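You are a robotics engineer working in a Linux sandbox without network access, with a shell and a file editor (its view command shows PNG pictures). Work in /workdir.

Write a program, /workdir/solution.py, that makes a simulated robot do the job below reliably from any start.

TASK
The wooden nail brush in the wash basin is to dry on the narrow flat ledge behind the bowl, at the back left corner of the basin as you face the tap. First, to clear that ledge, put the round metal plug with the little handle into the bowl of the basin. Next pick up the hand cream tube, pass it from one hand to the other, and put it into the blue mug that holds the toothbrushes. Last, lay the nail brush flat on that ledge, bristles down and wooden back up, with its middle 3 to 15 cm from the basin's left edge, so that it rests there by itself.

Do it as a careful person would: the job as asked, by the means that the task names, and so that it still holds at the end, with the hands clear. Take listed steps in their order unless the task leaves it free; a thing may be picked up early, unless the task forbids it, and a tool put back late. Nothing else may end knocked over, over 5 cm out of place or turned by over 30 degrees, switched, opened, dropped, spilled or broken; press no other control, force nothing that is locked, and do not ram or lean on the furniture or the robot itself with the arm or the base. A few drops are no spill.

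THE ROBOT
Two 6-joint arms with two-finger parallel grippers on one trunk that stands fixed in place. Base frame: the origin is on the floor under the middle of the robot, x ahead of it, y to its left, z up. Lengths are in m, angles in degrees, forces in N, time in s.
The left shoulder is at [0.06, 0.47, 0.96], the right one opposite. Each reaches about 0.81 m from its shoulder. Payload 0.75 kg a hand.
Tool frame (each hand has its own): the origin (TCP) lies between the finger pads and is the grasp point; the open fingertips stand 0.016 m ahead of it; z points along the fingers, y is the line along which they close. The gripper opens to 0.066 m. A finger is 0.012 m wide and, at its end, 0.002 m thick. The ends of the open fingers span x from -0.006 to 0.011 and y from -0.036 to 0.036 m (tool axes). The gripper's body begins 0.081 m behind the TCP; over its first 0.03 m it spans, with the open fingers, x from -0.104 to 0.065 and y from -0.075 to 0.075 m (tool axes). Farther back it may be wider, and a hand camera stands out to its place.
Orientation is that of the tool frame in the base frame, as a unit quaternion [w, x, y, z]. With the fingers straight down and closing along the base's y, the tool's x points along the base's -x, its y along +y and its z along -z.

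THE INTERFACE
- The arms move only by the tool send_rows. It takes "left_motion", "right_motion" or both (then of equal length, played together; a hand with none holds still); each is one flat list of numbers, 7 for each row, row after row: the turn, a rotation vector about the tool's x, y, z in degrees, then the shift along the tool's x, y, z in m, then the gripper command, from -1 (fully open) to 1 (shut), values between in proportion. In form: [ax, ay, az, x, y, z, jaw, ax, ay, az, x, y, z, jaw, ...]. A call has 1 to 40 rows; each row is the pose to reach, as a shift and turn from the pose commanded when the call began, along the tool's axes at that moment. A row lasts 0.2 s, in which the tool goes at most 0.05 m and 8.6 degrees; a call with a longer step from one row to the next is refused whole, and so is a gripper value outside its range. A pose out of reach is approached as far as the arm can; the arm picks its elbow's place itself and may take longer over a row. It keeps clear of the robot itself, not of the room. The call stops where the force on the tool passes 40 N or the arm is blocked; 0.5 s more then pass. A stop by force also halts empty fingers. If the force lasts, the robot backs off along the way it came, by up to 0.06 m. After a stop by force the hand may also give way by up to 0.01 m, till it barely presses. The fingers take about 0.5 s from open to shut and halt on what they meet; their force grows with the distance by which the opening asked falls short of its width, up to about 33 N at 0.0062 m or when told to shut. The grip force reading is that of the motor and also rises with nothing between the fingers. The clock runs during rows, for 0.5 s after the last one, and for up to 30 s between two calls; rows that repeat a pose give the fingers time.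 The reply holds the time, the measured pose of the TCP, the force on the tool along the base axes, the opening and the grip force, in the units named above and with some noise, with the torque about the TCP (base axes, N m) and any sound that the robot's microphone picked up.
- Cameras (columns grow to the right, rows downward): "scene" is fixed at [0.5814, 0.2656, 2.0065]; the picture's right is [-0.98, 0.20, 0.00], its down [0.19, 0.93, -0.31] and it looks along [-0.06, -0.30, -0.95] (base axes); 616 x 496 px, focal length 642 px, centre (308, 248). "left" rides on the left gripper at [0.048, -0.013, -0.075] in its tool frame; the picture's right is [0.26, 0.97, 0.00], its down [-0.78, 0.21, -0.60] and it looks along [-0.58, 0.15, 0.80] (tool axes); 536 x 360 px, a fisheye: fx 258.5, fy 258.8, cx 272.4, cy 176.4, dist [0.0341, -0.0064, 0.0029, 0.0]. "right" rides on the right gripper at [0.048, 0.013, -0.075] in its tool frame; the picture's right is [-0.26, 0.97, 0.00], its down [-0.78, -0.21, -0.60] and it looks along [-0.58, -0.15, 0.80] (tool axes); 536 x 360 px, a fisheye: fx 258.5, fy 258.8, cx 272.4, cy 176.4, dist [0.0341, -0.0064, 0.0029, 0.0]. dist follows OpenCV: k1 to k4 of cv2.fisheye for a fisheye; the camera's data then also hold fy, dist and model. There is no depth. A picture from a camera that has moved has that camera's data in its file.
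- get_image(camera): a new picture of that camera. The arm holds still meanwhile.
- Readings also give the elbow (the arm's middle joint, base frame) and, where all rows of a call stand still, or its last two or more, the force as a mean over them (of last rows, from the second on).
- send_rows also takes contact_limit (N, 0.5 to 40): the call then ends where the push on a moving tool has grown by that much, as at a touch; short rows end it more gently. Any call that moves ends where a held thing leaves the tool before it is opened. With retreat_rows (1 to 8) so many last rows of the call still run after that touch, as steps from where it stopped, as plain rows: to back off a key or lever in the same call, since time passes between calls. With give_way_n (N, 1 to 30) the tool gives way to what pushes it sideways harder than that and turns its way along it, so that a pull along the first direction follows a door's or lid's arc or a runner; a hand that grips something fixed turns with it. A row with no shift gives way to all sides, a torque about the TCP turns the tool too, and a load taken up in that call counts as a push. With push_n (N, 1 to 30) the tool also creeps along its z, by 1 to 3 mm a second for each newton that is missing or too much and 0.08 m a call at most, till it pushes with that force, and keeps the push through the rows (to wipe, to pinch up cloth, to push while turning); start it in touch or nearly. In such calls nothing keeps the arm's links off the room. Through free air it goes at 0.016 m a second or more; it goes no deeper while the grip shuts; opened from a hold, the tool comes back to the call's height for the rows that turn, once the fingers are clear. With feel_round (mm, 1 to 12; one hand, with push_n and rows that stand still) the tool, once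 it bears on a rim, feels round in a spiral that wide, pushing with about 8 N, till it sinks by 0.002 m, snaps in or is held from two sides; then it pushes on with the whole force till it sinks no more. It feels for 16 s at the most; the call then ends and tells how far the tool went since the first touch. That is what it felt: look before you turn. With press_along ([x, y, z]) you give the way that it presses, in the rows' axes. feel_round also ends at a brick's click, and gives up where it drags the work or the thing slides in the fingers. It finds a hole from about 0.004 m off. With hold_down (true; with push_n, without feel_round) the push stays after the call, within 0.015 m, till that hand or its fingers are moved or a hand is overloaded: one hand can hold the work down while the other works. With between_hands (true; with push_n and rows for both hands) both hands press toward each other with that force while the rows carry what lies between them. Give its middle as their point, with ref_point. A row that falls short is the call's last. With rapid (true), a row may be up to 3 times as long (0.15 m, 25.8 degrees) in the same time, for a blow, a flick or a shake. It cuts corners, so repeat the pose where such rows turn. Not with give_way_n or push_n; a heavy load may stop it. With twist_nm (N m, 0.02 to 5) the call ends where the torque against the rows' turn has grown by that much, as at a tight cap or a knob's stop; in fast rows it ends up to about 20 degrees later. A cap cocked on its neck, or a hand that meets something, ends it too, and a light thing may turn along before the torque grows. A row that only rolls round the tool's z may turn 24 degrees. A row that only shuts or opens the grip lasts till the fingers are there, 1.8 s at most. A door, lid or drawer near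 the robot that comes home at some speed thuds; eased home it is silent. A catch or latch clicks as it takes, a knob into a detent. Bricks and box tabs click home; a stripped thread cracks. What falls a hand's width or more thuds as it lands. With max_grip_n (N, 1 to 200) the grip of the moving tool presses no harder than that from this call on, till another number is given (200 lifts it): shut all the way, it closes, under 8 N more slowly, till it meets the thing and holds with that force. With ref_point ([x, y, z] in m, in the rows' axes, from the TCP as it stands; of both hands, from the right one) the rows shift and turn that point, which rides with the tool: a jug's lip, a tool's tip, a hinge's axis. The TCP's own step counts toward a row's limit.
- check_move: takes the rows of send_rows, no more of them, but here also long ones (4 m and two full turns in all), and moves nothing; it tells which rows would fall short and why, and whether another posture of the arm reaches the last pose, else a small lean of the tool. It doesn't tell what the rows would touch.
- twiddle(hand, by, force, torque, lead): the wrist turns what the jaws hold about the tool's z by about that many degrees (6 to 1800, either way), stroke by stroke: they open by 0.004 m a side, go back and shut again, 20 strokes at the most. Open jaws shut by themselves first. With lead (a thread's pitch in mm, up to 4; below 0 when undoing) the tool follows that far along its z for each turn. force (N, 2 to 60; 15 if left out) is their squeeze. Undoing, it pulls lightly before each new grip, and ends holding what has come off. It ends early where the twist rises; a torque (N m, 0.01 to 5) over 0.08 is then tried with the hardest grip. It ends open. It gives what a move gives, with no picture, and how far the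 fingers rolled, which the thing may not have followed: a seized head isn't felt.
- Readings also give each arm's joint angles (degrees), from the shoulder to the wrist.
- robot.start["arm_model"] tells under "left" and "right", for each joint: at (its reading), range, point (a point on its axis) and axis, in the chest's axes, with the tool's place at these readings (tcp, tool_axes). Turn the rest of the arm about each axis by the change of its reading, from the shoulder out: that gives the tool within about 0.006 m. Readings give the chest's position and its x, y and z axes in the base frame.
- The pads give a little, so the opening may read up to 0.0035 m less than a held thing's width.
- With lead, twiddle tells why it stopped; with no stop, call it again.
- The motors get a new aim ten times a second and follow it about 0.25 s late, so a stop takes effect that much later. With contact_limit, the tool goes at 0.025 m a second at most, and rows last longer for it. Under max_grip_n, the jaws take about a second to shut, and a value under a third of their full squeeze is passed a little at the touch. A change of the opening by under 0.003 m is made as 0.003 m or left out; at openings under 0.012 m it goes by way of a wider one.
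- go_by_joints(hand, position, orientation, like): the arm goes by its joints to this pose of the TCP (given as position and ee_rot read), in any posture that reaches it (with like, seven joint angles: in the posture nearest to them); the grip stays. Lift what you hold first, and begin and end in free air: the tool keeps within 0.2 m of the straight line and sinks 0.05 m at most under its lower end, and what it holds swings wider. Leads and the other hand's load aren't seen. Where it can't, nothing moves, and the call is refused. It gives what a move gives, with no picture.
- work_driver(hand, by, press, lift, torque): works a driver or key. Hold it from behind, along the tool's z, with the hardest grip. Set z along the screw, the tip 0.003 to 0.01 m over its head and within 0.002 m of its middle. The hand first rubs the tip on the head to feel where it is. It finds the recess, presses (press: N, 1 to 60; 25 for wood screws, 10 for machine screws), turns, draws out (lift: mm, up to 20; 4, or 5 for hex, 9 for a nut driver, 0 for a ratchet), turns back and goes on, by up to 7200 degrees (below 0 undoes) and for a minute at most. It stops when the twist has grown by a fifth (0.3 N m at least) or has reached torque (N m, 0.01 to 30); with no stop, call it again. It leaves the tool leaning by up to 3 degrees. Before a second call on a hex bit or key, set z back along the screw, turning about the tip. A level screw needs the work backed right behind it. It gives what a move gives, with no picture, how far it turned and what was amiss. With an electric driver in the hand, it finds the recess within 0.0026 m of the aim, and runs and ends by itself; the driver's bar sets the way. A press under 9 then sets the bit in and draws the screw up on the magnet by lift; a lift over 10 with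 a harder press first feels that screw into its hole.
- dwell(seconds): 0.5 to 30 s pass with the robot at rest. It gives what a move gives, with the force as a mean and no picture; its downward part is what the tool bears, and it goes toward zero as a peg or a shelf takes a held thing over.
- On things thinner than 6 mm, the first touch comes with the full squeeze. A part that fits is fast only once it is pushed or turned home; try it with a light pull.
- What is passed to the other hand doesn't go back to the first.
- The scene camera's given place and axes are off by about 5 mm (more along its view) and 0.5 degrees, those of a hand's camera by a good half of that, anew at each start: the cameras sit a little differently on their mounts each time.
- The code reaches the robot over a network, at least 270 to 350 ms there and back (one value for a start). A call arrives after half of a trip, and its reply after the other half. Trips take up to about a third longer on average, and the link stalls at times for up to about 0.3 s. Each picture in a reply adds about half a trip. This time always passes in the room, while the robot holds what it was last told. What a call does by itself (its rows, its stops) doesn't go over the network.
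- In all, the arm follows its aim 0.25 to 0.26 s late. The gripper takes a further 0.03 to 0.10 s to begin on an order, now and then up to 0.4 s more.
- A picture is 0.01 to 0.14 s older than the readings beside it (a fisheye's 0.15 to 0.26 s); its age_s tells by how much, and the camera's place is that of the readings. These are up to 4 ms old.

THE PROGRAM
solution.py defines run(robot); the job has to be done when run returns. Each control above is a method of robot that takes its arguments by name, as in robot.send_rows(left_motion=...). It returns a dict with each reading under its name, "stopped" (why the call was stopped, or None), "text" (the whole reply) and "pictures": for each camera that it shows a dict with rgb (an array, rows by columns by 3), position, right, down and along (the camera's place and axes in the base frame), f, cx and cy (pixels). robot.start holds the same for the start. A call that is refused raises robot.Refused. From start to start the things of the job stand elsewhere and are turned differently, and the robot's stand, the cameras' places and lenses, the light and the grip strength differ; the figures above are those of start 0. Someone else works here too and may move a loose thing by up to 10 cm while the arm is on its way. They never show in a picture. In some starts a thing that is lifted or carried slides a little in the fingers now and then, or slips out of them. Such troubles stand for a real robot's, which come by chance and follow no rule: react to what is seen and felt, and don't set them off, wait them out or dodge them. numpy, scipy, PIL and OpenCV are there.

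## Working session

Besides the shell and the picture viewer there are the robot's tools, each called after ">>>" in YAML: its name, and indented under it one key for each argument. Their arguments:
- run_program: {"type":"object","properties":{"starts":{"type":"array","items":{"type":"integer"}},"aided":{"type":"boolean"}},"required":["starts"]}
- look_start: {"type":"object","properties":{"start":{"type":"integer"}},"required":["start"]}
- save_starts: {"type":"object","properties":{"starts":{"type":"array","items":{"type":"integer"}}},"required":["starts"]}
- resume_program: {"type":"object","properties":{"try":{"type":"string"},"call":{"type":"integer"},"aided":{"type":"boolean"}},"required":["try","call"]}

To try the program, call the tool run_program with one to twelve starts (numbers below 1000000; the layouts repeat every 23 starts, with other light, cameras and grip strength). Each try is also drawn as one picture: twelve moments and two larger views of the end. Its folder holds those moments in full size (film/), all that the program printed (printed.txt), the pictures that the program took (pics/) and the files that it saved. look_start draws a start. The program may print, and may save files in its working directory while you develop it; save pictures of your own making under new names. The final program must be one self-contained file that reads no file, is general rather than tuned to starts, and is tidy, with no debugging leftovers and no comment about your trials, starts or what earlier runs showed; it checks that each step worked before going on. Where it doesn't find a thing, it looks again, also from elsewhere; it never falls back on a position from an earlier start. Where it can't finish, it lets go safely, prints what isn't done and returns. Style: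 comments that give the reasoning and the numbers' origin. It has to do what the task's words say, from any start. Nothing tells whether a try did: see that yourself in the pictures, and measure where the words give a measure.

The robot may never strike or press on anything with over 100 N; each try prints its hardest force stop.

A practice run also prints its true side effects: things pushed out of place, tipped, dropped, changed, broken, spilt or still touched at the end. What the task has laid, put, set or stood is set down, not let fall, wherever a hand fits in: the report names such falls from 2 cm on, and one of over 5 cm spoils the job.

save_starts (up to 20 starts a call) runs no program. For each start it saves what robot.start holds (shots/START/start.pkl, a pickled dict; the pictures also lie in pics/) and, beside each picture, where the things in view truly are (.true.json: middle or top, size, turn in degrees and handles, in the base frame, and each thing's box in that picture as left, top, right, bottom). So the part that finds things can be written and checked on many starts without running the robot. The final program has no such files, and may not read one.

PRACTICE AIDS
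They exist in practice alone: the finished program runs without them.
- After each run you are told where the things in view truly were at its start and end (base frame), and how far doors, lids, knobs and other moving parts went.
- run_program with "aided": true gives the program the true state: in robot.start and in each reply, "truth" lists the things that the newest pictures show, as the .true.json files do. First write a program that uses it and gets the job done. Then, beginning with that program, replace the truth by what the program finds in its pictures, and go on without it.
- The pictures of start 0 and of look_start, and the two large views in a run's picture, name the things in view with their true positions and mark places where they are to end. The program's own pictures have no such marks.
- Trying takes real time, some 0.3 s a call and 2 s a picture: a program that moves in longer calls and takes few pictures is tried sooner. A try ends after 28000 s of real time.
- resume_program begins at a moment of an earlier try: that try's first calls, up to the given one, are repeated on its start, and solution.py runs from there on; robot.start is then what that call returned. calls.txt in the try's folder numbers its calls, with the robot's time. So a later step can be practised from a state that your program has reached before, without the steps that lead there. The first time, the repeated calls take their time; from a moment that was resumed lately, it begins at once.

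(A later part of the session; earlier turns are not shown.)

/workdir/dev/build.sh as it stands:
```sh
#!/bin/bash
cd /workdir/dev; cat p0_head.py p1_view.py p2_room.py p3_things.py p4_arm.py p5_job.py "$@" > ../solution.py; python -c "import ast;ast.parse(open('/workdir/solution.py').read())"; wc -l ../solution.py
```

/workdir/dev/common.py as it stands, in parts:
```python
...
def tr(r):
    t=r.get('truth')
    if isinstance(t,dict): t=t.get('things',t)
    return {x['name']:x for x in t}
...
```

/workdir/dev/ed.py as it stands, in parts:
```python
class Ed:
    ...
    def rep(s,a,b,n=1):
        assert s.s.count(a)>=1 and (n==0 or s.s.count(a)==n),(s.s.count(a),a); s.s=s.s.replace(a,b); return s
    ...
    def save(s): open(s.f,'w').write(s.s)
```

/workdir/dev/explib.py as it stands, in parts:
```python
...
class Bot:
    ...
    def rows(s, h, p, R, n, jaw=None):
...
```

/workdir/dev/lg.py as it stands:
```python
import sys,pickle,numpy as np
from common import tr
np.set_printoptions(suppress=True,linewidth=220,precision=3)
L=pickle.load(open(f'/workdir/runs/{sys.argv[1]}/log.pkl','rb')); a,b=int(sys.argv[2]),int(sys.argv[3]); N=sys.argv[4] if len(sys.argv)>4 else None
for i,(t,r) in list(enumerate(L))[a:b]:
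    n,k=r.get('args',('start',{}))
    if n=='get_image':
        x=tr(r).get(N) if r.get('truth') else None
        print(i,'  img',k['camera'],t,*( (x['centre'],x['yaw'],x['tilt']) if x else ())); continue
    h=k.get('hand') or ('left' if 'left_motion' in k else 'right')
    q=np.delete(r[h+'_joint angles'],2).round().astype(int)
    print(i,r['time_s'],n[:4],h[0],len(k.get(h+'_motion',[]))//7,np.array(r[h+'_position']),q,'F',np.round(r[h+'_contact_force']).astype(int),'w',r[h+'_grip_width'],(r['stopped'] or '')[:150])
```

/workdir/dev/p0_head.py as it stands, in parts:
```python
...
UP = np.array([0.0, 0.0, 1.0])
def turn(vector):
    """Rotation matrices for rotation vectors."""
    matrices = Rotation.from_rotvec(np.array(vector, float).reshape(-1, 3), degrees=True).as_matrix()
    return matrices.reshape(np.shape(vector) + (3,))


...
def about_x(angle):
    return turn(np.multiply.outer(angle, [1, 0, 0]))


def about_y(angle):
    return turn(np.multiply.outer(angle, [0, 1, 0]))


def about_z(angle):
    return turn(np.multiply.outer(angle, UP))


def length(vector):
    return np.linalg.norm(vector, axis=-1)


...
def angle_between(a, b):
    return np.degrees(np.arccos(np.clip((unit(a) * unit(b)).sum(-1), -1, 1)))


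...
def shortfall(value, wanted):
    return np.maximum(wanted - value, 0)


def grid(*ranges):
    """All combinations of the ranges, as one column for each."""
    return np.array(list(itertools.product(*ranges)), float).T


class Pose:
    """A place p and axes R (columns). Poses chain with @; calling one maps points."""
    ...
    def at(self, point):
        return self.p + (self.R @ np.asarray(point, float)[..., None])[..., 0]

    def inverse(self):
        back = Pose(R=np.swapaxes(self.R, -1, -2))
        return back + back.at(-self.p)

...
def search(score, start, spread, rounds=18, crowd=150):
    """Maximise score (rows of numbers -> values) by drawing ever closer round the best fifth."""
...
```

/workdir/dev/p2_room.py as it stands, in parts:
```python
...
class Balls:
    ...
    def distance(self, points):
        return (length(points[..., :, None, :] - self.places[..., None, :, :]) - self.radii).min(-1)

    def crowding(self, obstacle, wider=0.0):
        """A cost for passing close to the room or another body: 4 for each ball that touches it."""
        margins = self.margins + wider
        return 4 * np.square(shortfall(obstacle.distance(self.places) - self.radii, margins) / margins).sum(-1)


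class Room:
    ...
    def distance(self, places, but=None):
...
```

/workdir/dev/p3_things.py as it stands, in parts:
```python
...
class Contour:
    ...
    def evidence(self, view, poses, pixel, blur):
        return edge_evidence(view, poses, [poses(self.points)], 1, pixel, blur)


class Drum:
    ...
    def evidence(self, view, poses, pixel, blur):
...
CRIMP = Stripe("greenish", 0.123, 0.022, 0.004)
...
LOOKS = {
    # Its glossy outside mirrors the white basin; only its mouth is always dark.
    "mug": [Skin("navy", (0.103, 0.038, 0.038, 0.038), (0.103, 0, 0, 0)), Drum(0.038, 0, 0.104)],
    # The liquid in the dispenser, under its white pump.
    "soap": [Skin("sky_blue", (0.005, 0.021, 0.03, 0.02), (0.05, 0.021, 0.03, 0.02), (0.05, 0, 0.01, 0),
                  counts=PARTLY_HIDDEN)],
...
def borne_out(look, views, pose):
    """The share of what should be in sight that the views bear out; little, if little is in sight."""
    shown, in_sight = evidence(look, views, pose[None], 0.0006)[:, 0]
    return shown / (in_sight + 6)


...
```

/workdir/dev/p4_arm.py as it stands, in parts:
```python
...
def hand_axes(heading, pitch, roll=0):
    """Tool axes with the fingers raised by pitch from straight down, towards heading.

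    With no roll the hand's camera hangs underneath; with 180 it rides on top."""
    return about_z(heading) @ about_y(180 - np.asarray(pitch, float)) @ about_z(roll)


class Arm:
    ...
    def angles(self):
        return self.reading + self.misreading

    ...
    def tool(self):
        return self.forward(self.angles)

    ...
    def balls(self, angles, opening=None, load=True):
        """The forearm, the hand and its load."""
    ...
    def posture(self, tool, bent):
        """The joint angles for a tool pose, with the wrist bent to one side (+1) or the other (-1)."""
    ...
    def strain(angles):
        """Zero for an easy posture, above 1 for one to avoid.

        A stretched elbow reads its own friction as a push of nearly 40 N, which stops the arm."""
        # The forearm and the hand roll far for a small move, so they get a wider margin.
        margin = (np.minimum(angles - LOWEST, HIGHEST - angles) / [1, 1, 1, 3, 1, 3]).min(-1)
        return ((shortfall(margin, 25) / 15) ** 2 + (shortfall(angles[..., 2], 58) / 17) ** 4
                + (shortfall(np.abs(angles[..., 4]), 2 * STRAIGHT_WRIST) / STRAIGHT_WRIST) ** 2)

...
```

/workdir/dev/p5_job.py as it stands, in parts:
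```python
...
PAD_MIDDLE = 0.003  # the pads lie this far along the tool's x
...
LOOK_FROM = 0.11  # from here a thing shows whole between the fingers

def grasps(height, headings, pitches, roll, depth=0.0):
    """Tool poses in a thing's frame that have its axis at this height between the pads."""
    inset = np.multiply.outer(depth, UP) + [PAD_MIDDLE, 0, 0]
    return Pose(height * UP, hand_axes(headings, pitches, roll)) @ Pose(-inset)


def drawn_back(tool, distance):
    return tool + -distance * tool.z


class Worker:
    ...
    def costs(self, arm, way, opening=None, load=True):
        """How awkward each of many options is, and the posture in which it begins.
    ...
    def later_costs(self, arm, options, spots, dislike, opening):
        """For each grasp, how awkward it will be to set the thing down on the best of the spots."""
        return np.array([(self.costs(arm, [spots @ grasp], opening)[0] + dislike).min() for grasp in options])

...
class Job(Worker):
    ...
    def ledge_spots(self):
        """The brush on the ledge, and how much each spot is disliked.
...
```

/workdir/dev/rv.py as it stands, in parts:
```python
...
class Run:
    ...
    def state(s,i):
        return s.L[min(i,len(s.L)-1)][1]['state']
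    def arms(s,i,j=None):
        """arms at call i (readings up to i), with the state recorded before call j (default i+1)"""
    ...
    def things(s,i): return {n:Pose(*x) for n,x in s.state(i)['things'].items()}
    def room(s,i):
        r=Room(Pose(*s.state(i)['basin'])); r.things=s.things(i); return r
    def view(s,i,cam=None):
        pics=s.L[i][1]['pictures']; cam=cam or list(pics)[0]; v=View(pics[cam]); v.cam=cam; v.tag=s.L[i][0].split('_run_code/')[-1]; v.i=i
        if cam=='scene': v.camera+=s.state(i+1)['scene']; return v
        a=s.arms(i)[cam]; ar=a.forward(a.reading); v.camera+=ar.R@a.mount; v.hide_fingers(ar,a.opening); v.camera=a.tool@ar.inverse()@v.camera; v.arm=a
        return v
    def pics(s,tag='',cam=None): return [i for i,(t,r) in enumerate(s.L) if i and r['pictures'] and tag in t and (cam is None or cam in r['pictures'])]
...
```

View /tmp/a.png

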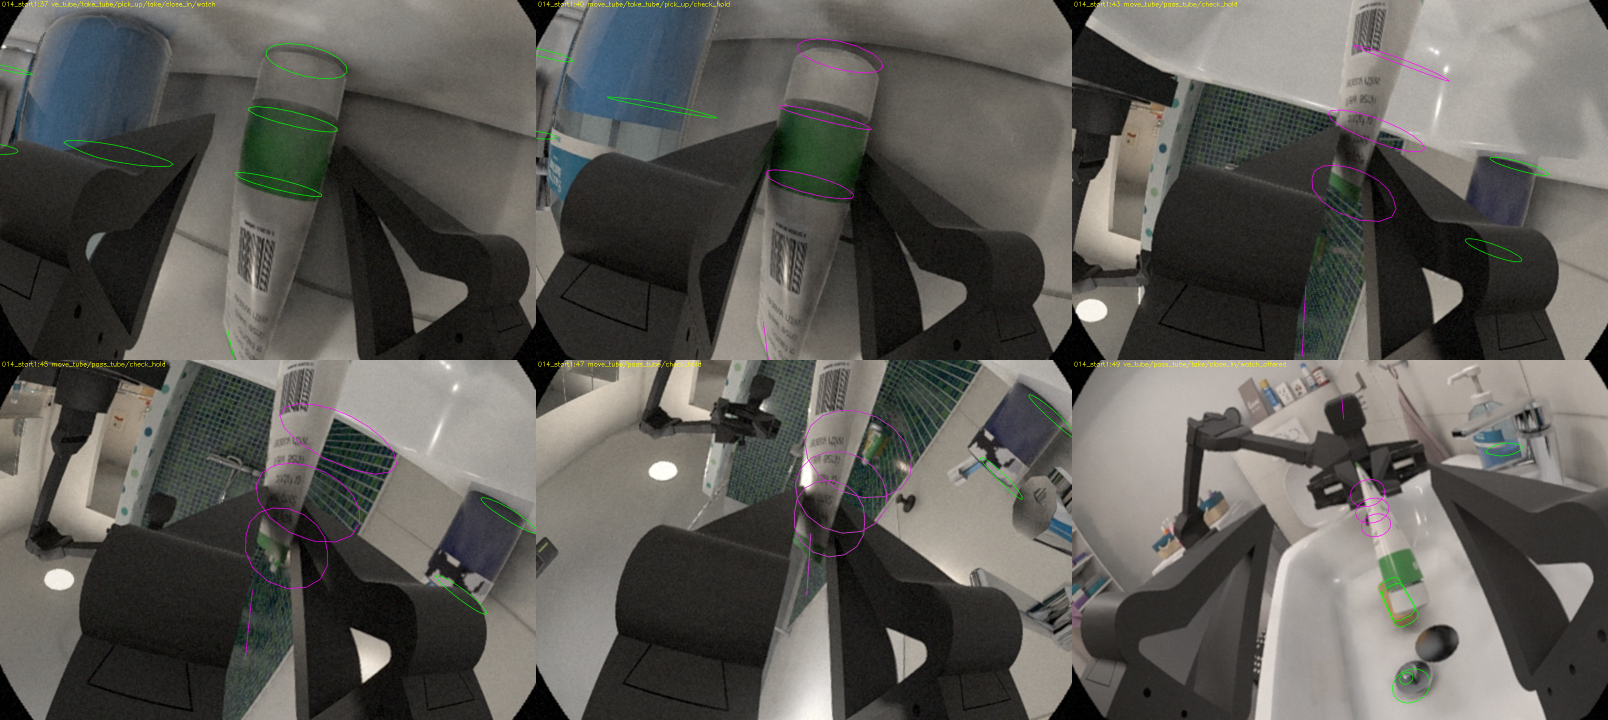

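```bash
cd /workdir/dev; export OMP_NUM_THREADS=1 OPENBLAS_NUM_THREADS=1; python lg.py 014_start3 34 46 | cut -c1-120; python rv.py /tmp/a.png 4 0.8 014_start3:36,39,42,44 014_start6:35,38,40,42
```

```text
34   img left move_tube/take_tube/pick_up/take/close_in/watch
35 98.2 send l 2 [0.648 0.141 0.854] [ 37  50  70 -75  30  93] F [11 -8 -3] w 0.052 
36   img left move_tube/take_tube/pick_up/take/close_in/watch
37 101.1 send l 4 [0.647 0.141 0.853] [ 38  50  70 -75  30  93] F [1 0 1] w 0.0286 
38 102.8 send l 4 [0.648 0.141 0.877] [ 38  47  69 -71  31  88] F [ 0  2 -8] w 0.0286 
39   img left move_tube/take_tube/pick_up/check_hold
40 113.8 send l 40 [0.465 0.075 0.817] [ 43  37  86   9  31 -20] F [-4  3  4] w 0.0289 
41 117.9 send l 15 [0.439 0.01  0.845] [ 43  38  86  53  30 -80] F [-6  5  4] w 0.0289 
42   img left move_tube/pass_tube/check_hold
43 124.4 send r 23 [ 0.463 -0.086  0.953] [25 33 90 84 64 60] F [-15  -9   2] w 0.066 
44   img right move_tube/pass_tube/take/close_in/watch_offered
45 127.3 send r 6 [ 0.463 -0.037  0.923] [29 44 78 87 69 56] F [-17 -10   4] w 0.0439 
```

View /tmp/a.png

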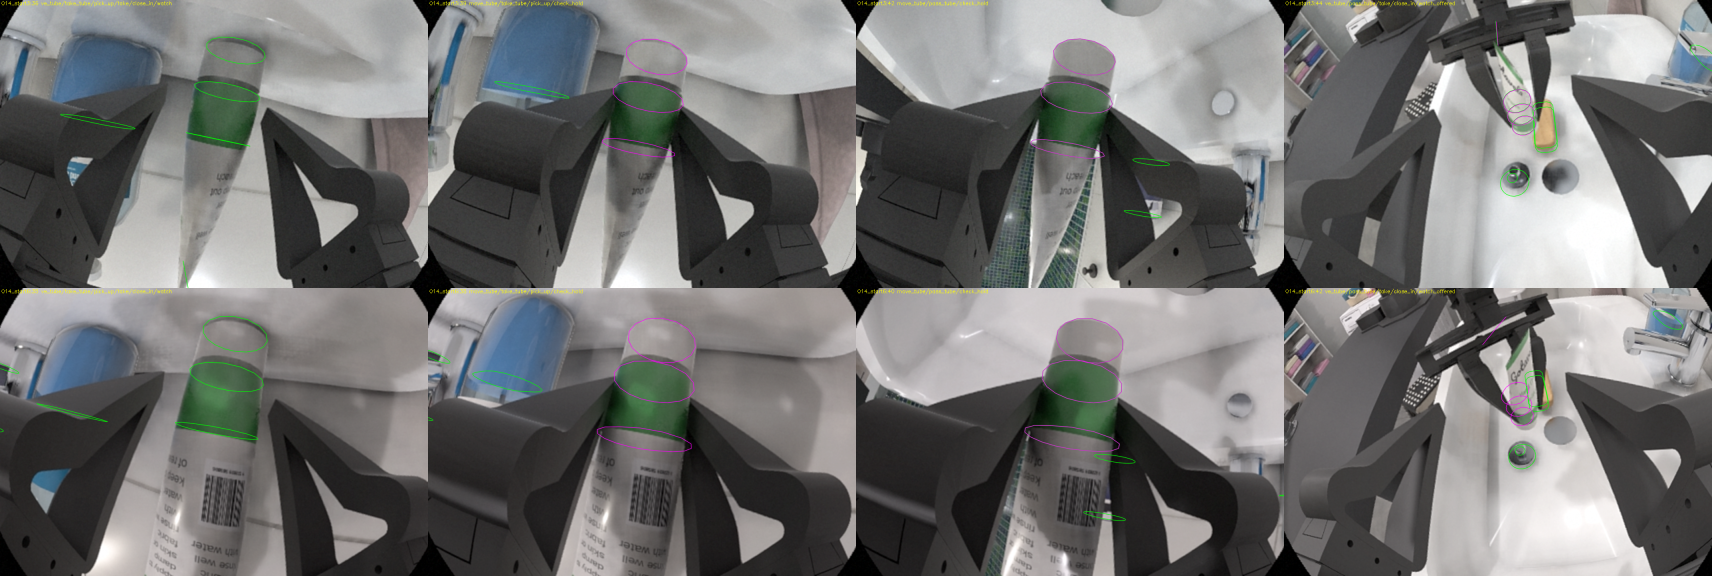

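```bash
cd /workdir/dev; export OMP_NUM_THREADS=1 OPENBLAS_NUM_THREADS=1; python lg.py 014_start4 68 94 | cut -c1-120; python lg.py 014_start4 16 26 | cut -c1-120;  python rv.py /tmp/a.png 3 1 014_start4:72,78,82; python an.py 013 | cut -c1-700
```

```text
68 174.8 send r 22 [ 0.334 -0.29   1.072] [  1 -15 124  65  78  75] F [13  2  2] w 0.028 
69 178.2 send l 12 [0.465 0.096 0.814] [ 31  40  88  54  42 -92] F [-17  10   4] w 0.066 
70   img left move_brush/pick_up/take/close_in/watch
71 181.2 send l 6 [0.459 0.064 0.774] [ 35  46  85  58  38 -94] F [-14  11   7] w 0.058 
72   img left move_brush/pick_up/take/close_in/watch
73 184.4 send l 7 [0.459 0.114 0.829] [ 30  36  93  54  43 -94] F [15 -9 -9] w 0.058 
74 187.4 send l 10 [0.513 0.126 0.828] [ 27  42  78  41  50 -82] F [-20   8   2] w 0.066 
75   img left move_brush/pick_up/take/close_in/watch
76 189.6 send l 2 [0.513 0.13  0.831] [ 27  42  78  40  51 -82] F [ 19 -11  -6] w 0.066 
77 192.1 send l 7 [0.545 0.135 0.833] [ 26  47  65  31  57 -75] F [-17   9   2] w 0.066 
78   img left move_brush/pick_up/take/close_in/watch
79 195.4 send l 7 [0.546 0.105 0.779] [ 29  55  60  32  53 -75] F [-20  13   6] w 0.058 
80   img left move_brush/pick_up/take/close_in/watch
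81 197.8 send l 3 [0.546 0.092 0.756] [ 30  59  58  33  50 -75] F [-21  13   7] w 0.058 
82   img left move_brush/pick_up/take/close_in/watch
83 201.1 send l 7 [0.547 0.076 0.747] [ 31  62  55  34  50 -73] F [10 -6  1] w 0.058 stopped in row 7 (left hand): the f
84 204.5 send l 13 [0.548 0.119 0.835] [ 27  47  65  33  54 -76] F [ 22 -12  -6] w 0.058 
85 211.2 send l 29 [0.359 0.419 1.032] [ -6 -27 128  29  56 -54] F [13 -1  3] w 0.058 
86   img scene recover/seek/lookouts/overview
87 222.3 send l 35 [0.551 0.131 0.829] [ 26  49  62  32  59 -75] F [-24  11   1] w 0.066 
88   img left move_brush/pick_up/take/close_in/watch
89 225.3 send l 6 [0.548 0.104 0.777] [ 28  57  58  33  55 -75] F [-22  13   6] w 0.058 
90   img left move_brush/pick_up/take/close_in/watch
91 227.7 send l 3 [0.545 0.092 0.755] [ 30  60  57  34  53 -75] F [-21  14   6] w 0.058 
92   img left move_brush/pick_up/take/close_in/watch
93 230.2 send l 7 [0.546 0.087 0.755] [ 30  60  56  34  52 -73] F [ 3 -4 -1] w 0.058 stopped in row 3 (left hand): the f
16 58.7 send l 3 [ 0.502 -0.098  0.77 ] [ 58  68  48 -62  25  83] F [-7 11  8] w 0.0163 
17   img left move_plug/set_down/check_hold
18 61.6 send l 4 [ 0.502 -0.093  0.757] [ 58  70  46 -61  28  83] F [-8 19  9] w 0.0163 
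19 62.7 send l 2 [ 0.503 -0.093  0.758] [ 58  70  46 -62  28  84] F [ 2 -2  3] w 0.0163 
20 63.7 send l 2 [ 0.502 -0.092  0.756] [ 59  70  46 -62  29  83] F [-13  24   9] w 0.0163 
21 65.0 send l 6 [ 0.502 -0.091  0.755] [ 59  70  46 -63  29  85] F [ 4 -9  1] w 0.0163 
22 66.2 send l 6 [ 0.5   -0.089  0.751] [ 59  70  46 -64  29  86] F [ 6 -9 -1] w 0.0163 
23 67.4 send l 5 [ 0.499 -0.088  0.748] [ 59  70  47 -64  29  86] F [-3  7  4] w 0.0163 
24 69.3 send l 4 [ 0.499 -0.088  0.748] [ 59  71  47 -65  29  87] F [-1 -1  3] w 0.0462 
25 72.8 send l 13 [ 0.418 -0.048  0.82 ] [ 64  47  81 -81  30 110] F [ 10 -17 -10] w 0.0462 
013_start0 11:grasp plug err(-7,1,1) 12:l+p16 14:held plug err(-7,0,2) 18:plug LOST at(531,82,723) tilt2 move_plug/set_down/move 18-19:plug MOVED(-1,0,-5) tilt0 let_go/grip 30:l+t29 43:r+t12 50:tube SLID(3,5,5) stow_tube 51:held tube err(6,-3,-12) 53:held tube err(7,-1,-13) 55:held tube err(8,-2,-15) 56:tube LOST at(673,-255,899) tilt3 move_tube/stow_tube/move 55-56:mug MOVED(-4,2,2) tilt4 stow_tube/move 56-57:tube MOVED(4,-4,-20) tilt3 let_go/grip 56-57:mug MOVED(4,-2,-2) tilt0 let_go/grip 72:l+b35 75:brush SLID(6,2,4) set_down 78:brush LOST at(677,148,830) tilt3 move_brush/set_down/move
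013_start11 5-6:plug MOVED(14,-47,0) tilt0 close_in/move 17:grasp plug err(-6,-1,2) 18:l+p16 20:held plug err(-8,-1,3) 25:plug LOST at(453,89,722) tilt7 move_plug/set_down/move 25-26:plug MOVED(-1,-1,-4) tilt0 let_go/grip 37:l+t30 40:tube SLID(-2,8,-4) pass_tube 41:tube SLID(-2,-6,-3) pass_tube 51:r+t11 66:tube LOST at(680,-59,893) tilt1 move_tube/stow_tube/move 66-67:tube MOVED(-2,1,-15) tilt0 let_go/grip 82:l+b35 88:brush LOST at(672,351,830) tilt3 move_brush/set_down/move
013_start14 11:grasp plug err(-6,-1,1) 12:l+p16 14:held plug err(-7,-1,3) 19:plug LOST at(536,61,718) tilt1 move_plug/set_down/move 31:l+t29 44:r+t12 48:held tube err(1,4,-7) 49:tube SLID(-3,-2,4) stow_tube 51:tube SLID(-5,-2,4) stow_tube 52:held tube err(3,-1,-11) 54:held tube err(3,-0,-9) 56:held tube err(4,-0,-10) 57:tube LOST at(675,-257,896) tilt1 move_tube/stow_tube/move 57-58:tube MOVED(2,-1,-17) tilt2 let_go/grip 73:l+b35 80:brush LOST at(678,152,829) tilt2 move_brush/set_down/move
013_start17 5-6:plug MOVED(-31,-2,0) tilt0 close_in/move 15:grasp plug err(-6,0,1) 16:l+p16 23:plug LOST at(536,83,718) tilt0 move_plug/set_down/move 35:l+t28 38:tube SLID(2,11,9) pass_tube 39:tube SLID(5,-5,7) pass_tube 49:r+t10 54:tube SLID(-5,3,6) stow_tube 55:tube SLID(-3,-1,4) stow_tube 56:tube SLID(-6,-4,6) stow_tube 57:held tube err(0,-1,-7) 62:tube LOST at(674,-254,893) tilt11 move_tube/stow_tube/move 61-62:mug MOVED(-7,14,0) tilt0 stow_tube/move 62-63:tube MOVED(-2,11,-14) tilt2 let_go/grip 77:l+b35 83:brush LOST at(678,152,830) tilt1 move_brush/set_down/move
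```

View /tmp/a.png

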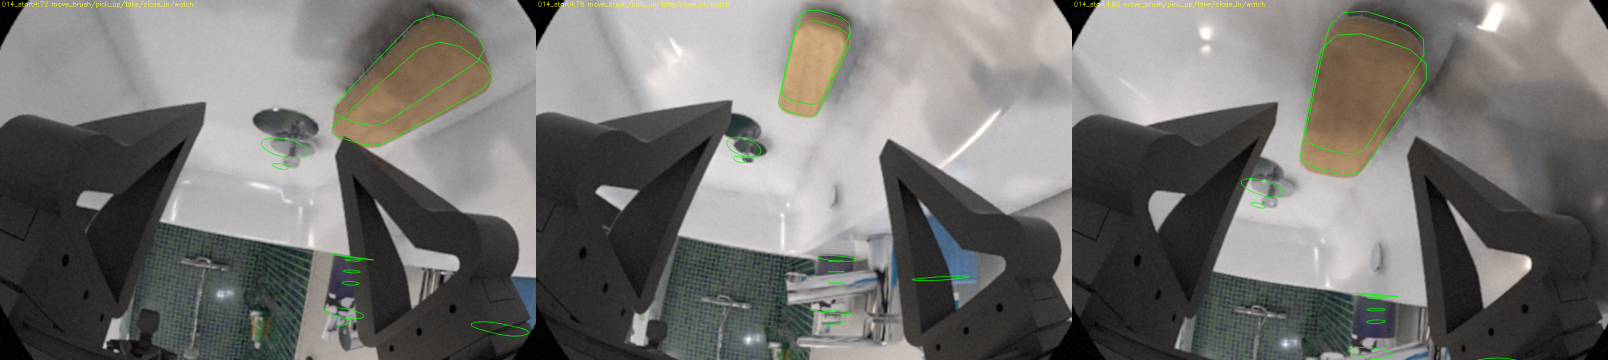

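```bash
cd /workdir/dev; export OMP_NUM_THREADS=1 OPENBLAS_NUM_THREADS=1
cat > /tmp/c.py <<'E'
import sys; sys.path.insert(0,'/workdir/dev')
from rv import *
R=Run('014_start4')
for i in (81,83,93,109,125,141):
    a=R.arms(i)['left']; room=R.room(i); b=a.balls(a.angles)
    d=room.distance(b.places)-b.radii; k=np.argsort(d)[:3]
    print(i,a.tool.p,'pitch',180-angle_between(a.tool.z,UP),[(j,round(d[j]*1000,1),b.places[j]) for j in k], b.crowding(room))
print(room.basin.p, room.things['brush'].p)
E
python /tmp/c.py; cat fake.py | head -60; cat devwrap.py; grep -i -E "hardest|side|fell|push" ../runs/014_start4/*.txt | head
```

```text
81 [0.545 0.093 0.756] pitch 29.87514107984262 [(np.int64(4), np.float64(-2.4), array([0.597, 0.114, 0.789])), (np.int64(31), np.float64(0.2), array([0.537, 0.179, 0.81 ])), (np.int64(32), np.float64(0.5), array([0.553, 0.179, 0.81 ]))] 13.993329495186998
83 [0.547 0.077 0.746] pitch 31.137601374918177 [(np.int64(4), np.float64(-7.8), array([0.598, 0.099, 0.779])), (np.int64(3), np.float64(4.6), array([0.587, 0.09 , 0.765])), (np.int64(2), np.float64(6.2), array([0.583, 0.084, 0.753]))] 17.630254411844316
93 [0.546 0.088 0.755] pitch 30.93894938076548 [(np.int64(4), np.float64(-4.9), array([0.598, 0.11 , 0.786])), (np.int64(32), np.float64(2.8), array([0.554, 0.175, 0.808])), (np.int64(31), np.float64(3.0), array([0.538, 0.175, 0.808]))] 15.40348317483239
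109 [0.552 0.08  0.757] pitch 31.6429522045311 [(np.int64(4), np.float64(-9.0), array([0.604, 0.103, 0.788])), (np.int64(3), np.float64(3.6), array([0.593, 0.094, 0.775])), (np.int64(5), np.float64(4.8), array([0.6 , 0.11, 0.81]))] 20.6413828392832
125 [0.551 0.081 0.756] pitch 30.620936705060615 [(np.int64(4), np.float64(-8.0), array([0.602, 0.103, 0.788])), (np.int64(3), np.float64(4.6), array([0.592, 0.094, 0.774])), (np.int64(5), np.float64(5.9), array([0.599, 0.109, 0.81 ]))] 17.39238801112979
141 [0.554 0.08  0.756] pitch 30.940383917752854 [(np.int64(4), np.float64(-10.1), array([0.605, 0.104, 0.788])), (np.int64(3), np.float64(2.2), array([0.594, 0.094, 0.775])), (np.int64(2), np.float64(3.8), array([0.591, 0.088, 0.762]))] 24.061791033860924
[ 0.519 -0.058  0.812] [0.552 0.08  0.705]
"""A kinematic stand-in for the robot, to catch plain bugs before a real try."""
import sys, time, numpy as np
from common import shot
src=open('/workdir/solution.py').read(); G={}; exec(compile(src,'solution.py','exec'),G); globals().update({k:v for k,v in G.items() if not k.startswith('__')})
class Fake:
    class Refused(Exception): pass
    def __init__(s, n):
        d,T=shot(n); s.T=T; d=dict(d); d['truth']=list(T.values()); s.start=d; s.arms={h:Arm(s,h) for h in('left','right')}
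        s.cmd={h:a.angles-SAG for h,a in s.arms.items()}; s.q={h:a.angles.copy() for h,a in s.arms.items()}; s.w={'left':.066,'right':.066}; s.held={}; s.t=0; s.mina3=180
    def reply(s):
        r={'stopped':None,'pictures':{},'truth':[dict(t) for t in s.T.values()]}
        for h,a in s.arms.items():
            P=a.forward(s.q[h]); x,y,z,w=Rotation.from_matrix(P.R).as_quat()
            r.update({h+'_position':P.p,h+'_ee_rot':[w,x,y,z],h+'_joint angles':np.insert(a.signs*s.q[h],2,0),h+'_grip_width':s.w[h]})
        return r
    def to(s,h,qc):
        s.cmd[h]=qc; a=s.arms[h]; W=PER_METRE*length((a.links(qc)[3].p-a.shoulder)[:2]); s.q[h]=np.clip(s.q[h],qc+SAG-PLAY,qc+SAG+PLAY+2*W); s.mina3=min(s.mina3,qc[2])
        assert (qc>LOWEST).all() and (qc<HIGHEST).all(),(h,qc)
        if h in s.held:
            n,hold=s.held[h]; P=s.arms[h].forward(s.q[h])@hold; s.T[n]=dict(s.T[n],centre=P.p,yaw=heading_of(P.x))
    def send_rows(s,**k):
        for h,a in s.arms.items():
            if h+'_motion' not in k: continue
            rows=np.array(k[h+'_motion']).reshape(-1,7); assert 1<=len(rows)<=40; P0=a.forward(s.cmd[h]); prev=P0; s.t+=.2*len(rows)+.8
            for r in rows:
                P=P0@Pose(r[3:6],turn(r[:3])); assert length(P.p-prev.p)<.05 and length(turn_of(P.R@prev.R.T))<8.6,(length(P.p-prev.p),length(turn_of(P.R@prev.R.T))); prev=P
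                s.to(h,a.nearest_posture(P,s.cmd[h]))
            w=(1-rows[-1,6])*.033; P=a.forward(s.q[h])
            if w>0.001: s.held.pop(h,None); s.w[h]=w
            elif h not in s.held:
                n=min(('plug','cream tube','nail brush'),key=lambda n:length(s.T[n]['centre']-P.p)); s.w[h]={'plug':.016,'cream tube':.029 if h=='left' else .0096,'nail brush':.035}[n]
                s.held[h]=(n,P.inverse()@Pose(s.T[n]['centre'],about_z(s.T[n]['yaw']))); print('  grasp',h,n,'head %.0f pitch %.0f'%(heading_of(P.z),angle_between(P.z,-UP)),P.p.round(3),s.q[h].round())
            if (rows[:,:6]==0).all() and w>.001: print('  open',h,'head %.0f pitch %.0f'%(heading_of(P.z),angle_between(P.z,-UP)),P.p.round(3),s.q[h].round())
        return s.reply()
    def go_by_joints(s,hand,position,orientation,like):
        a=s.arms[hand]; w,x,y,z=orientation; print('  goj',hand,s.q[hand].round(),np.round(like)); s.to(hand,a.nearest_posture(Pose(position,Rotation.from_quat([x,y,z,w]).as_matrix()),a.signs*np.delete(like,2))); return s.reply()
    def get_image(s,camera): r=s.reply(); s.t+=.4; return r
G['Logged'].save=lambda s:None
np.set_printoptions(suppress=True,linewidth=200)
for n in map(int,sys.argv[1:]):
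    t=time.time(); f=Fake(n); print('start',n); run(f); print('time',round(f.t),'cpu',round(time.time()-t,1),'min elbow',round(f.mina3))


# ---- dev only
import pickle as _pickle, traceback as _tb, sys as _sys
class Logged:
    def __init__(s, robot):
        s._r = robot; s.start = robot.start; s.Refused = robot.Refused; s.log = [('start', robot.start)]; s.job = None
    def __getattr__(s, n):
        def f(**k):
            names = []; fr = _sys._getframe(1)
            while fr: 
                names.append(fr.f_code.co_name); me = fr.f_locals.get('self')
                if isinstance(me, Job): s.job = me
                fr = fr.f_back
            tag = '/'.join(x for x in names[::-1] if x not in ('<module>', 'run', '_run', 'do', 'see_to', 'call', 'send', 'play_rows', 'look', '<genexpr>', '<lambda>', 'f', 'main'))
            j = s.job; state = j and dict(things={a: (b.p, b.R) for a, b in j.room.things.items()}, basin=(j.room.basin.p, j.room.basin.R), scene=j.scene_shift.copy(),
                arms={a.name: dict(mis=a.misreading, mount=j.cameras[a].mount_shift, load=a.load, hold=a.hold and (a.hold.p, a.hold.R)) for a in (j.left, j.right)})
            r = getattr(s._r, n)(**k); r['args'] = (n, k); r['state'] = state; s.log.append((tag.split('_run_code/')[-1], r)); return r
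        return f
_run = run
def run(robot):
    robot = Logged(robot)
    try: _run(robot)
    except Exception: print(_tb.format_exc()[-900:])
    finally: _pickle.dump(robot.log, open('log.pkl', 'wb'))
```

```bash
cd /workdir/dev; export OMP_NUM_THREADS=1 OPENBLAS_NUM_THREADS=1; cat ed.py; python - <<'E'
from ed import Ed
e=Ed('p4_arm.py')
e.rep('''        return ((shortfall(margin, 25) / 15) ** 2 + (shortfall(angles[..., 2], 58) / 17) ** 4
                + (shortfall''','''        return ((shortfall(margin, 25) / 17) ** 2 + (shortfall(margin, 7) / 3.5) ** 2
                + (shortfall(angles[..., 2], 58) / 17) ** 4
                + (shortfall''').save()
e=Ed('p5_job.py')
e.rep('''def grasps(height, headings, pitches, roll, depth=0.0):
    """Tool poses in a thing's frame that have its axis at this height between the pads."""
    inset = np.multiply.outer(depth, UP) + [PAD_MIDDLE, 0, 0]
    return Pose(height * UP, hand_axes(headings, pitches, roll)) @ Pose(-inset)
''','''def grasps(height, headings, pitches, roll, depth=0.0, lean=0.0):
    """Tool poses in a thing's frame that have its axis at this height between the pads."""
    inset = np.multiply.outer(depth, UP) + [PAD_MIDDLE, 0, 0]
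    return Pose(height * UP, about_x(lean) @ hand_axes(headings, pitches, roll)) @ Pose(-inset)
''').save()
E
cat > t29.py <<'E'
"""feasibility map of brush grasps"""
from rv import *
R=Run('014_start4')
J=Job.__new__(Job); A=R.arms(68); J.left,J.right=A['left'],A['right']; J.room=R.room(68)
for a in A.values(): a.misreading=np.zeros(6); a.snags=[]
for by in (-.057,-.007,.143):
    J.room.basin=Pose([.515,by,.812]); J.room.things={'soap':Pose([.688,by+.088,.812]),'mug':Pose([.686,by-.215,.812])}
    spots,dislike=J.ledge_spots()
    h,p,l,d=grid((0,180),np.arange(15,56,5),(-30,-20,-10,0,10,20,30),(0.002,-0.003))
    options=grasps(.026,h,p,0,d,l); t=time.time()
    later=J.later_costs(J.left,options,spots,dislike,.054)+(l/12)**2+(0.002-d)/0.005
    print('by',by,'later',time.time()-t,[round(later[(p==q)&(l==0)].min(),1) for q in range(15,56,5)])
    for x in (.382,.40,.46,.52,.54,.553):
        row=''
        for y in (-.013,.02,.05,.087,.13,.16):
            if np.hypot(x-.46,y-.087)>.105: row+=' '*28; continue
            b=Pose([x,by+y,.706],about_z(90)); J.room.things['brush']=b
            tools=b@options; c,post=J.costs(J.left,[drawn_back(tools,k) for k in (LOOK_FROM,.04,0)],.054); k=np.argmin(c+later)
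            q=J.left.posture(tools[k],1); B=J.left.balls(q,.054); clear=(J.room.distance(B.places)-B.radii).min()
            row+='c%5.1f p%2d l%3d s%2d e%2d %3.0fmm| '%(min(c[k],999),p[k],l[k],q[1],q[2],clear*1000)
        print('%.3f'%x,row)
E
python t29.py
```

```text
class Ed:
    def __init__(s,f): s.f='/workdir/dev/'+f; s.s=open(s.f).read()
    def rep(s,a,b,n=1):
        assert s.s.count(a)>=1 and (n==0 or s.s.count(a)==n),(s.s.count(a),a); s.s=s.s.replace(a,b); return s
    def cut(s,a,b,new):
        assert s.s.count(a)==1,(s.s.count(a),a); i=s.s.index(a); j=s.s.index(b,i+1); s.s=s.s[:i]+new+s.s[j:]; return s
    def save(s): open(s.f,'w').write(s.s)
by -0.057 later 0.9333369731903076 [np.float64(1066.6), np.float64(1067.1), np.float64(1009.3), np.float64(4.2), np.float64(2.0), np.float64(1.4), np.float64(0.9), np.float64(0.9), np.float64(1.3)]
0.382                             c 18.5 p35 l 20 s61 e60  -2mm| c 10.4 p45 l 30 s60 e69  -0mm| c 10.0 p40 l 30 s57 e74  -1mm| c 18.4 p30 l 20 s50 e83  -2mm|                             
0.400                             c  2.2 p35 l 10 s59 e63   4mm| c  1.8 p35 l 10 s55 e72   4mm| c  1.6 p35 l 10 s51 e81   4mm| c  2.0 p30 l 10 s47 e86   5mm| c 12.3 p20 l 20 s51 e77  -3mm| 
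0.460 c  1.3 p45 l-10 s63 e58   6mm| c  1.1 p45 l  0 s62 e61   7mm| c  0.7 p45 l  0 s58 e69   7mm| c  0.2 p40 l-10 s52 e82   6mm| c  2.0 p30 l-10 s47 e87   6mm| c  3.8 p25 l-20 s63 e53   2mm| 
0.520                             c  2.6 p45 l-20 s65 e57   3mm| c  1.5 p45 l-10 s64 e58   6mm| c  0.8 p40 l-10 s59 e65   6mm| c  2.3 p30 l-10 s55 e70   6mm| c 12.3 p20 l-20 s50 e80  -3mm| 
0.540                             c 11.5 p50 l-30 s67 e57  -0mm| c  2.5 p40 l-20 s64 e57   3mm| c  1.9 p40 l-20 s59 e67   3mm| c  2.0 p25 l-20 s55 e71   2mm|                             
0.553                                                         c 12.6 p45 l-30 s64 e61  -0mm| c 12.2 p40 l-30 s59 e70  -1mm| c 22.6 p25 l-20 s56 e67  -3mm|                             
by -0.007 later 1.2802982330322266 [np.float64(1066.2), np.float64(1006.6), np.float64(2.9), np.float64(1.5), np.float64(1.1), np.float64(0.7), np.float64(0.6), np.float64(0.7), np.float64(1.1)]
0.382                             c 10.2 p45 l 30 s58 e74  -0mm| c  9.9 p45 l 30 s56 e80  -0mm| c 17.1 p30 l 20 s49 e85  -2mm| c 17.2 p25 l 20 s46 e89  -2mm|                             
0.400                             c  1.7 p35 l 10 s53 e77   4mm| c  1.5 p35 l 10 s50 e83   4mm| c  1.4 p35 l 10 s47 e90   4mm| c  0.6 p25 l 10 s44 e92   6mm| c  1.4 p20 l 10 s55 e66   5mm| 
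0.460 c  0.9 p45 l  0 s60 e66   7mm| c  0.5 p45 l  0 s56 e74   7mm| c  0.3 p45 l  0 s54 e80   7mm| c  0.2 p40 l  0 s50 e85   7mm| c  0.1 p25 l-10 s43 e93   6mm| c  1.4 p25 l-10 s58 e63   6mm| 
0.520                             c  1.0 p45 l-10 s61 e63   6mm| c  0.7 p30 l-10 s58 e63   6mm| c  0.4 p30 l-10 s54 e72   6mm| c  0.2 p25 l-10 s50 e78   6mm| c  3.2 p25 l-20 s63 e53   2mm| 
0.540                             c  2.1 p40 l-20 s61 e63   3mm| c  1.7 p40 l-20 s58 e70   3mm| c  1.5 p40 l-20 s55 e77   3mm| c  3.8 p25 l-10 s53 e72   1mm|                             
0.553                                                         c 12.3 p40 l-30 s58 e73  -1mm| c 13.0 p40 l-30 s55 e80  -1mm| c 22.3 p25 l-20 s52 e77  -3mm|                             
by 0.143 later 1.947716474533081 [np.float64(4.1), np.float64(0.8), np.float64(0.5), np.float64(0.5), np.float64(0.4), np.float64(0.4), np.float64(0.3), np.float64(0.5), np.float64(0.6)]
0.382                             c  9.6 p45 l 30 s49 e98  -0mm| c  9.5 p45 l 30 s48 e100  -0mm| c 17.1 p30 l 20 s40 e105  -2mm| c 17.7 p30 l 20 s49 e84  -2mm|                             
0.400                             c  0.4 p20 l 10 s41 e96   5mm| c  0.4 p20 l 10 s39 e100   5mm| c  0.4 p20 l 10 s37 e105   5mm| c  0.4 p20 l 10 s36 e109   5mm| c  1.0 p20 l 10 s41 e97   5mm| 
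0.460 c  0.1 p35 l  0 s46 e91   7mm| c  0.1 p35 l  0 s44 e95   7mm| c  0.1 p25 l  0 s42 e96   7mm| c  0.1 p25 l  0 s40 e100   7mm| c  0.1 p25 l  0 s38 e103   7mm| c  0.9 p25 l  0 s45 e88   7mm| 
0.520                             c  0.3 p25 l  0 s51 e75   7mm| c  0.2 p25 l  0 s49 e79   7mm| c  0.2 p25 l  0 s47 e83   7mm| c  0.1 p25 l  0 s46 e87   7mm| c  0.8 p25 l  0 s53 e71   7mm| 
0.540                             c  3.6 p25 l-10 s50 e79   1mm| c  2.6 p15 l-10 s49 e79   2mm| c  2.5 p15 l-10 s46 e84   2mm| c  2.5 p15 l-10 s44 e89   2mm|                             
0.553                                                         c 22.3 p30 l-20 s47 e88  -2mm| c 13.7 p40 l-30 s66 e55  -1mm| c 14.0 p45 l-30 s64 e61  -0mm|                             
```

```bash
cd /workdir/dev; export OMP_NUM_THREADS=1 OPENBLAS_NUM_THREADS=1; cat > t30.py <<'E'
"""wide fit of the offered tube"""
from rv import *
from common import tr
def fit2(look, views, guess, shift, swing, height=0.0, axes=np.eye(3), stages=((0.002, 1, 8), (0.0006, 0.3, 10))):
    def poses(rows):
        place = guess.at(height * UP) + (rows[:, :3] * shift) @ axes.T
        return Pose(place, turn((rows[:, 3:] * swing) @ axes.T) @ guess.R) @ Pose(-height * UP)
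    best = np.zeros(6)
    for detail, width, rounds in stages:
        best = search(lambda rows: evidence(look, views, poses(rows), detail)[0] - np.square(rows).sum(-1) / 2, best, [width] * 6, rounds)[0]
    return poses(best[None])[0]
if __name__=='__main__':
  for d in sorted(glob.glob('/workdir/runs/01[34]_*')):
    R=Run(os.path.basename(d)); P=R.pics('watch_offered')
    if not P or R.name=='014_start1': continue
    i=P[0]; g=[k for k,(t,r) in enumerate(R.L) if 'take_tube/pick_up/move' in t][0]
    hold=Pose(*R.state(g)['arms']['left']['hold']); left=R.arms(i)['left']; v=R.view(i); T=tr(R.L[i][1])['cream tube']
    out=R.name+' '
    for sw in (0,-20,20):
        pads=hold.inverse().p[2]; guess=left.tool@Pose(R=about_y(sw))@hold; t=time.time()
        ax=np.c_[guess.z,left.tool.y,np.cross(guess.z,left.tool.y)]
        f=fit2(LOOKS['tube'],[v],guess,(.006,.004,.005),(10,12,4),pads,ax)
        if sw==0: f0=f; out+='prior->fit crimp %s err mid %s tilt %.0f/%.0f '%(np.round((f.at(.123*UP)-guess.at(.123*UP))*1000),np.round((f.at(.0625*UP)-T['centre'])*1000),angle_between(f.z,UP),T['tilt'])
        out+='| %.2f %2.0f '%(borne_out([CRIMP],[v],f),1000*length(f.at(.123*UP)-f0.at(.123*UP)))
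    print(out,'%.1fs'%(time.time()-t))
E
python t30.py
```

```text
013_start0 prior->fit crimp [6. 2. 0.] err mid [ 3. -0.  1.] tilt 4/1 | 0.82  0 | 0.82  0 | 0.81  0  0.3s
013_start11 prior->fit crimp [ -4.   8. -11.] err mid [-2.  7. -8.] tilt 1/1 | 0.56  0 | 0.56  1 | 0.57  1  0.3s
013_start14 prior->fit crimp [ 4. -2.  1.] err mid [ 2. -1.  1.] tilt 6/3 | 0.85  0 | 0.85  0 | 0.85  0  0.2s
013_start17 prior->fit crimp [ 3. -0. -2.] err mid [-0.  4. -2.] tilt 6/6 | 0.75  0 | 0.75  2 | 0.75  1  0.2s
014_start10 prior->fit crimp [-1. -3. -3.] err mid [ 2. -1.  1.] tilt 2/2 | 0.67  0 | 0.66  1 | 0.67  0  0.2s
014_start12 prior->fit crimp [-5.  2. -4.] err mid [-1.  2. -4.] tilt 1/1 | 0.84  0 | 0.84  0 | 0.85  1  0.2s
014_start2 prior->fit crimp [ 5.  9. -6.] err mid [ 3.  7. -7.] tilt 5/5 | 0.77  0 | 0.77  0 | 0.77  0  0.2s
014_start3 prior->fit crimp [ 1. -6.  3.] err mid [ 1. -3.  5.] tilt 15/13 | 0.83  0 | 0.82  3 | 0.84  0  0.2s
014_start4 prior->fit crimp [-6. -3. -2.] err mid [-6. -2. -2.] tilt 2/1 | 0.76  0 | 0.71  5 | 0.71  9  0.2s
014_start5 prior->fit crimp [-2. 15.  2.] err mid [-3.  7. -5.] tilt 0/2 | 0.73  0 | 0.73  1 | 0.73  0  0.2s
014_start6 prior->fit crimp [ 2. -5. -1.] err mid [ 4. -1.  3.] tilt 11/9 | 0.85  0 | 0.85  0 | 0.85  1  0.3s
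014_start8 prior->fit crimp [ 6.  6. -6.] err mid [ 1.  3. -4.] tilt 3/3 | 0.81  0 | 0.81  0 | 0.81  1  0.2s
014_start9 prior->fit crimp [ 3. -1. -3.] err mid [3. 0. 0.] tilt 3/1 | 0.76  0 | 0.77  0 | 0.77  1  0.3s
```

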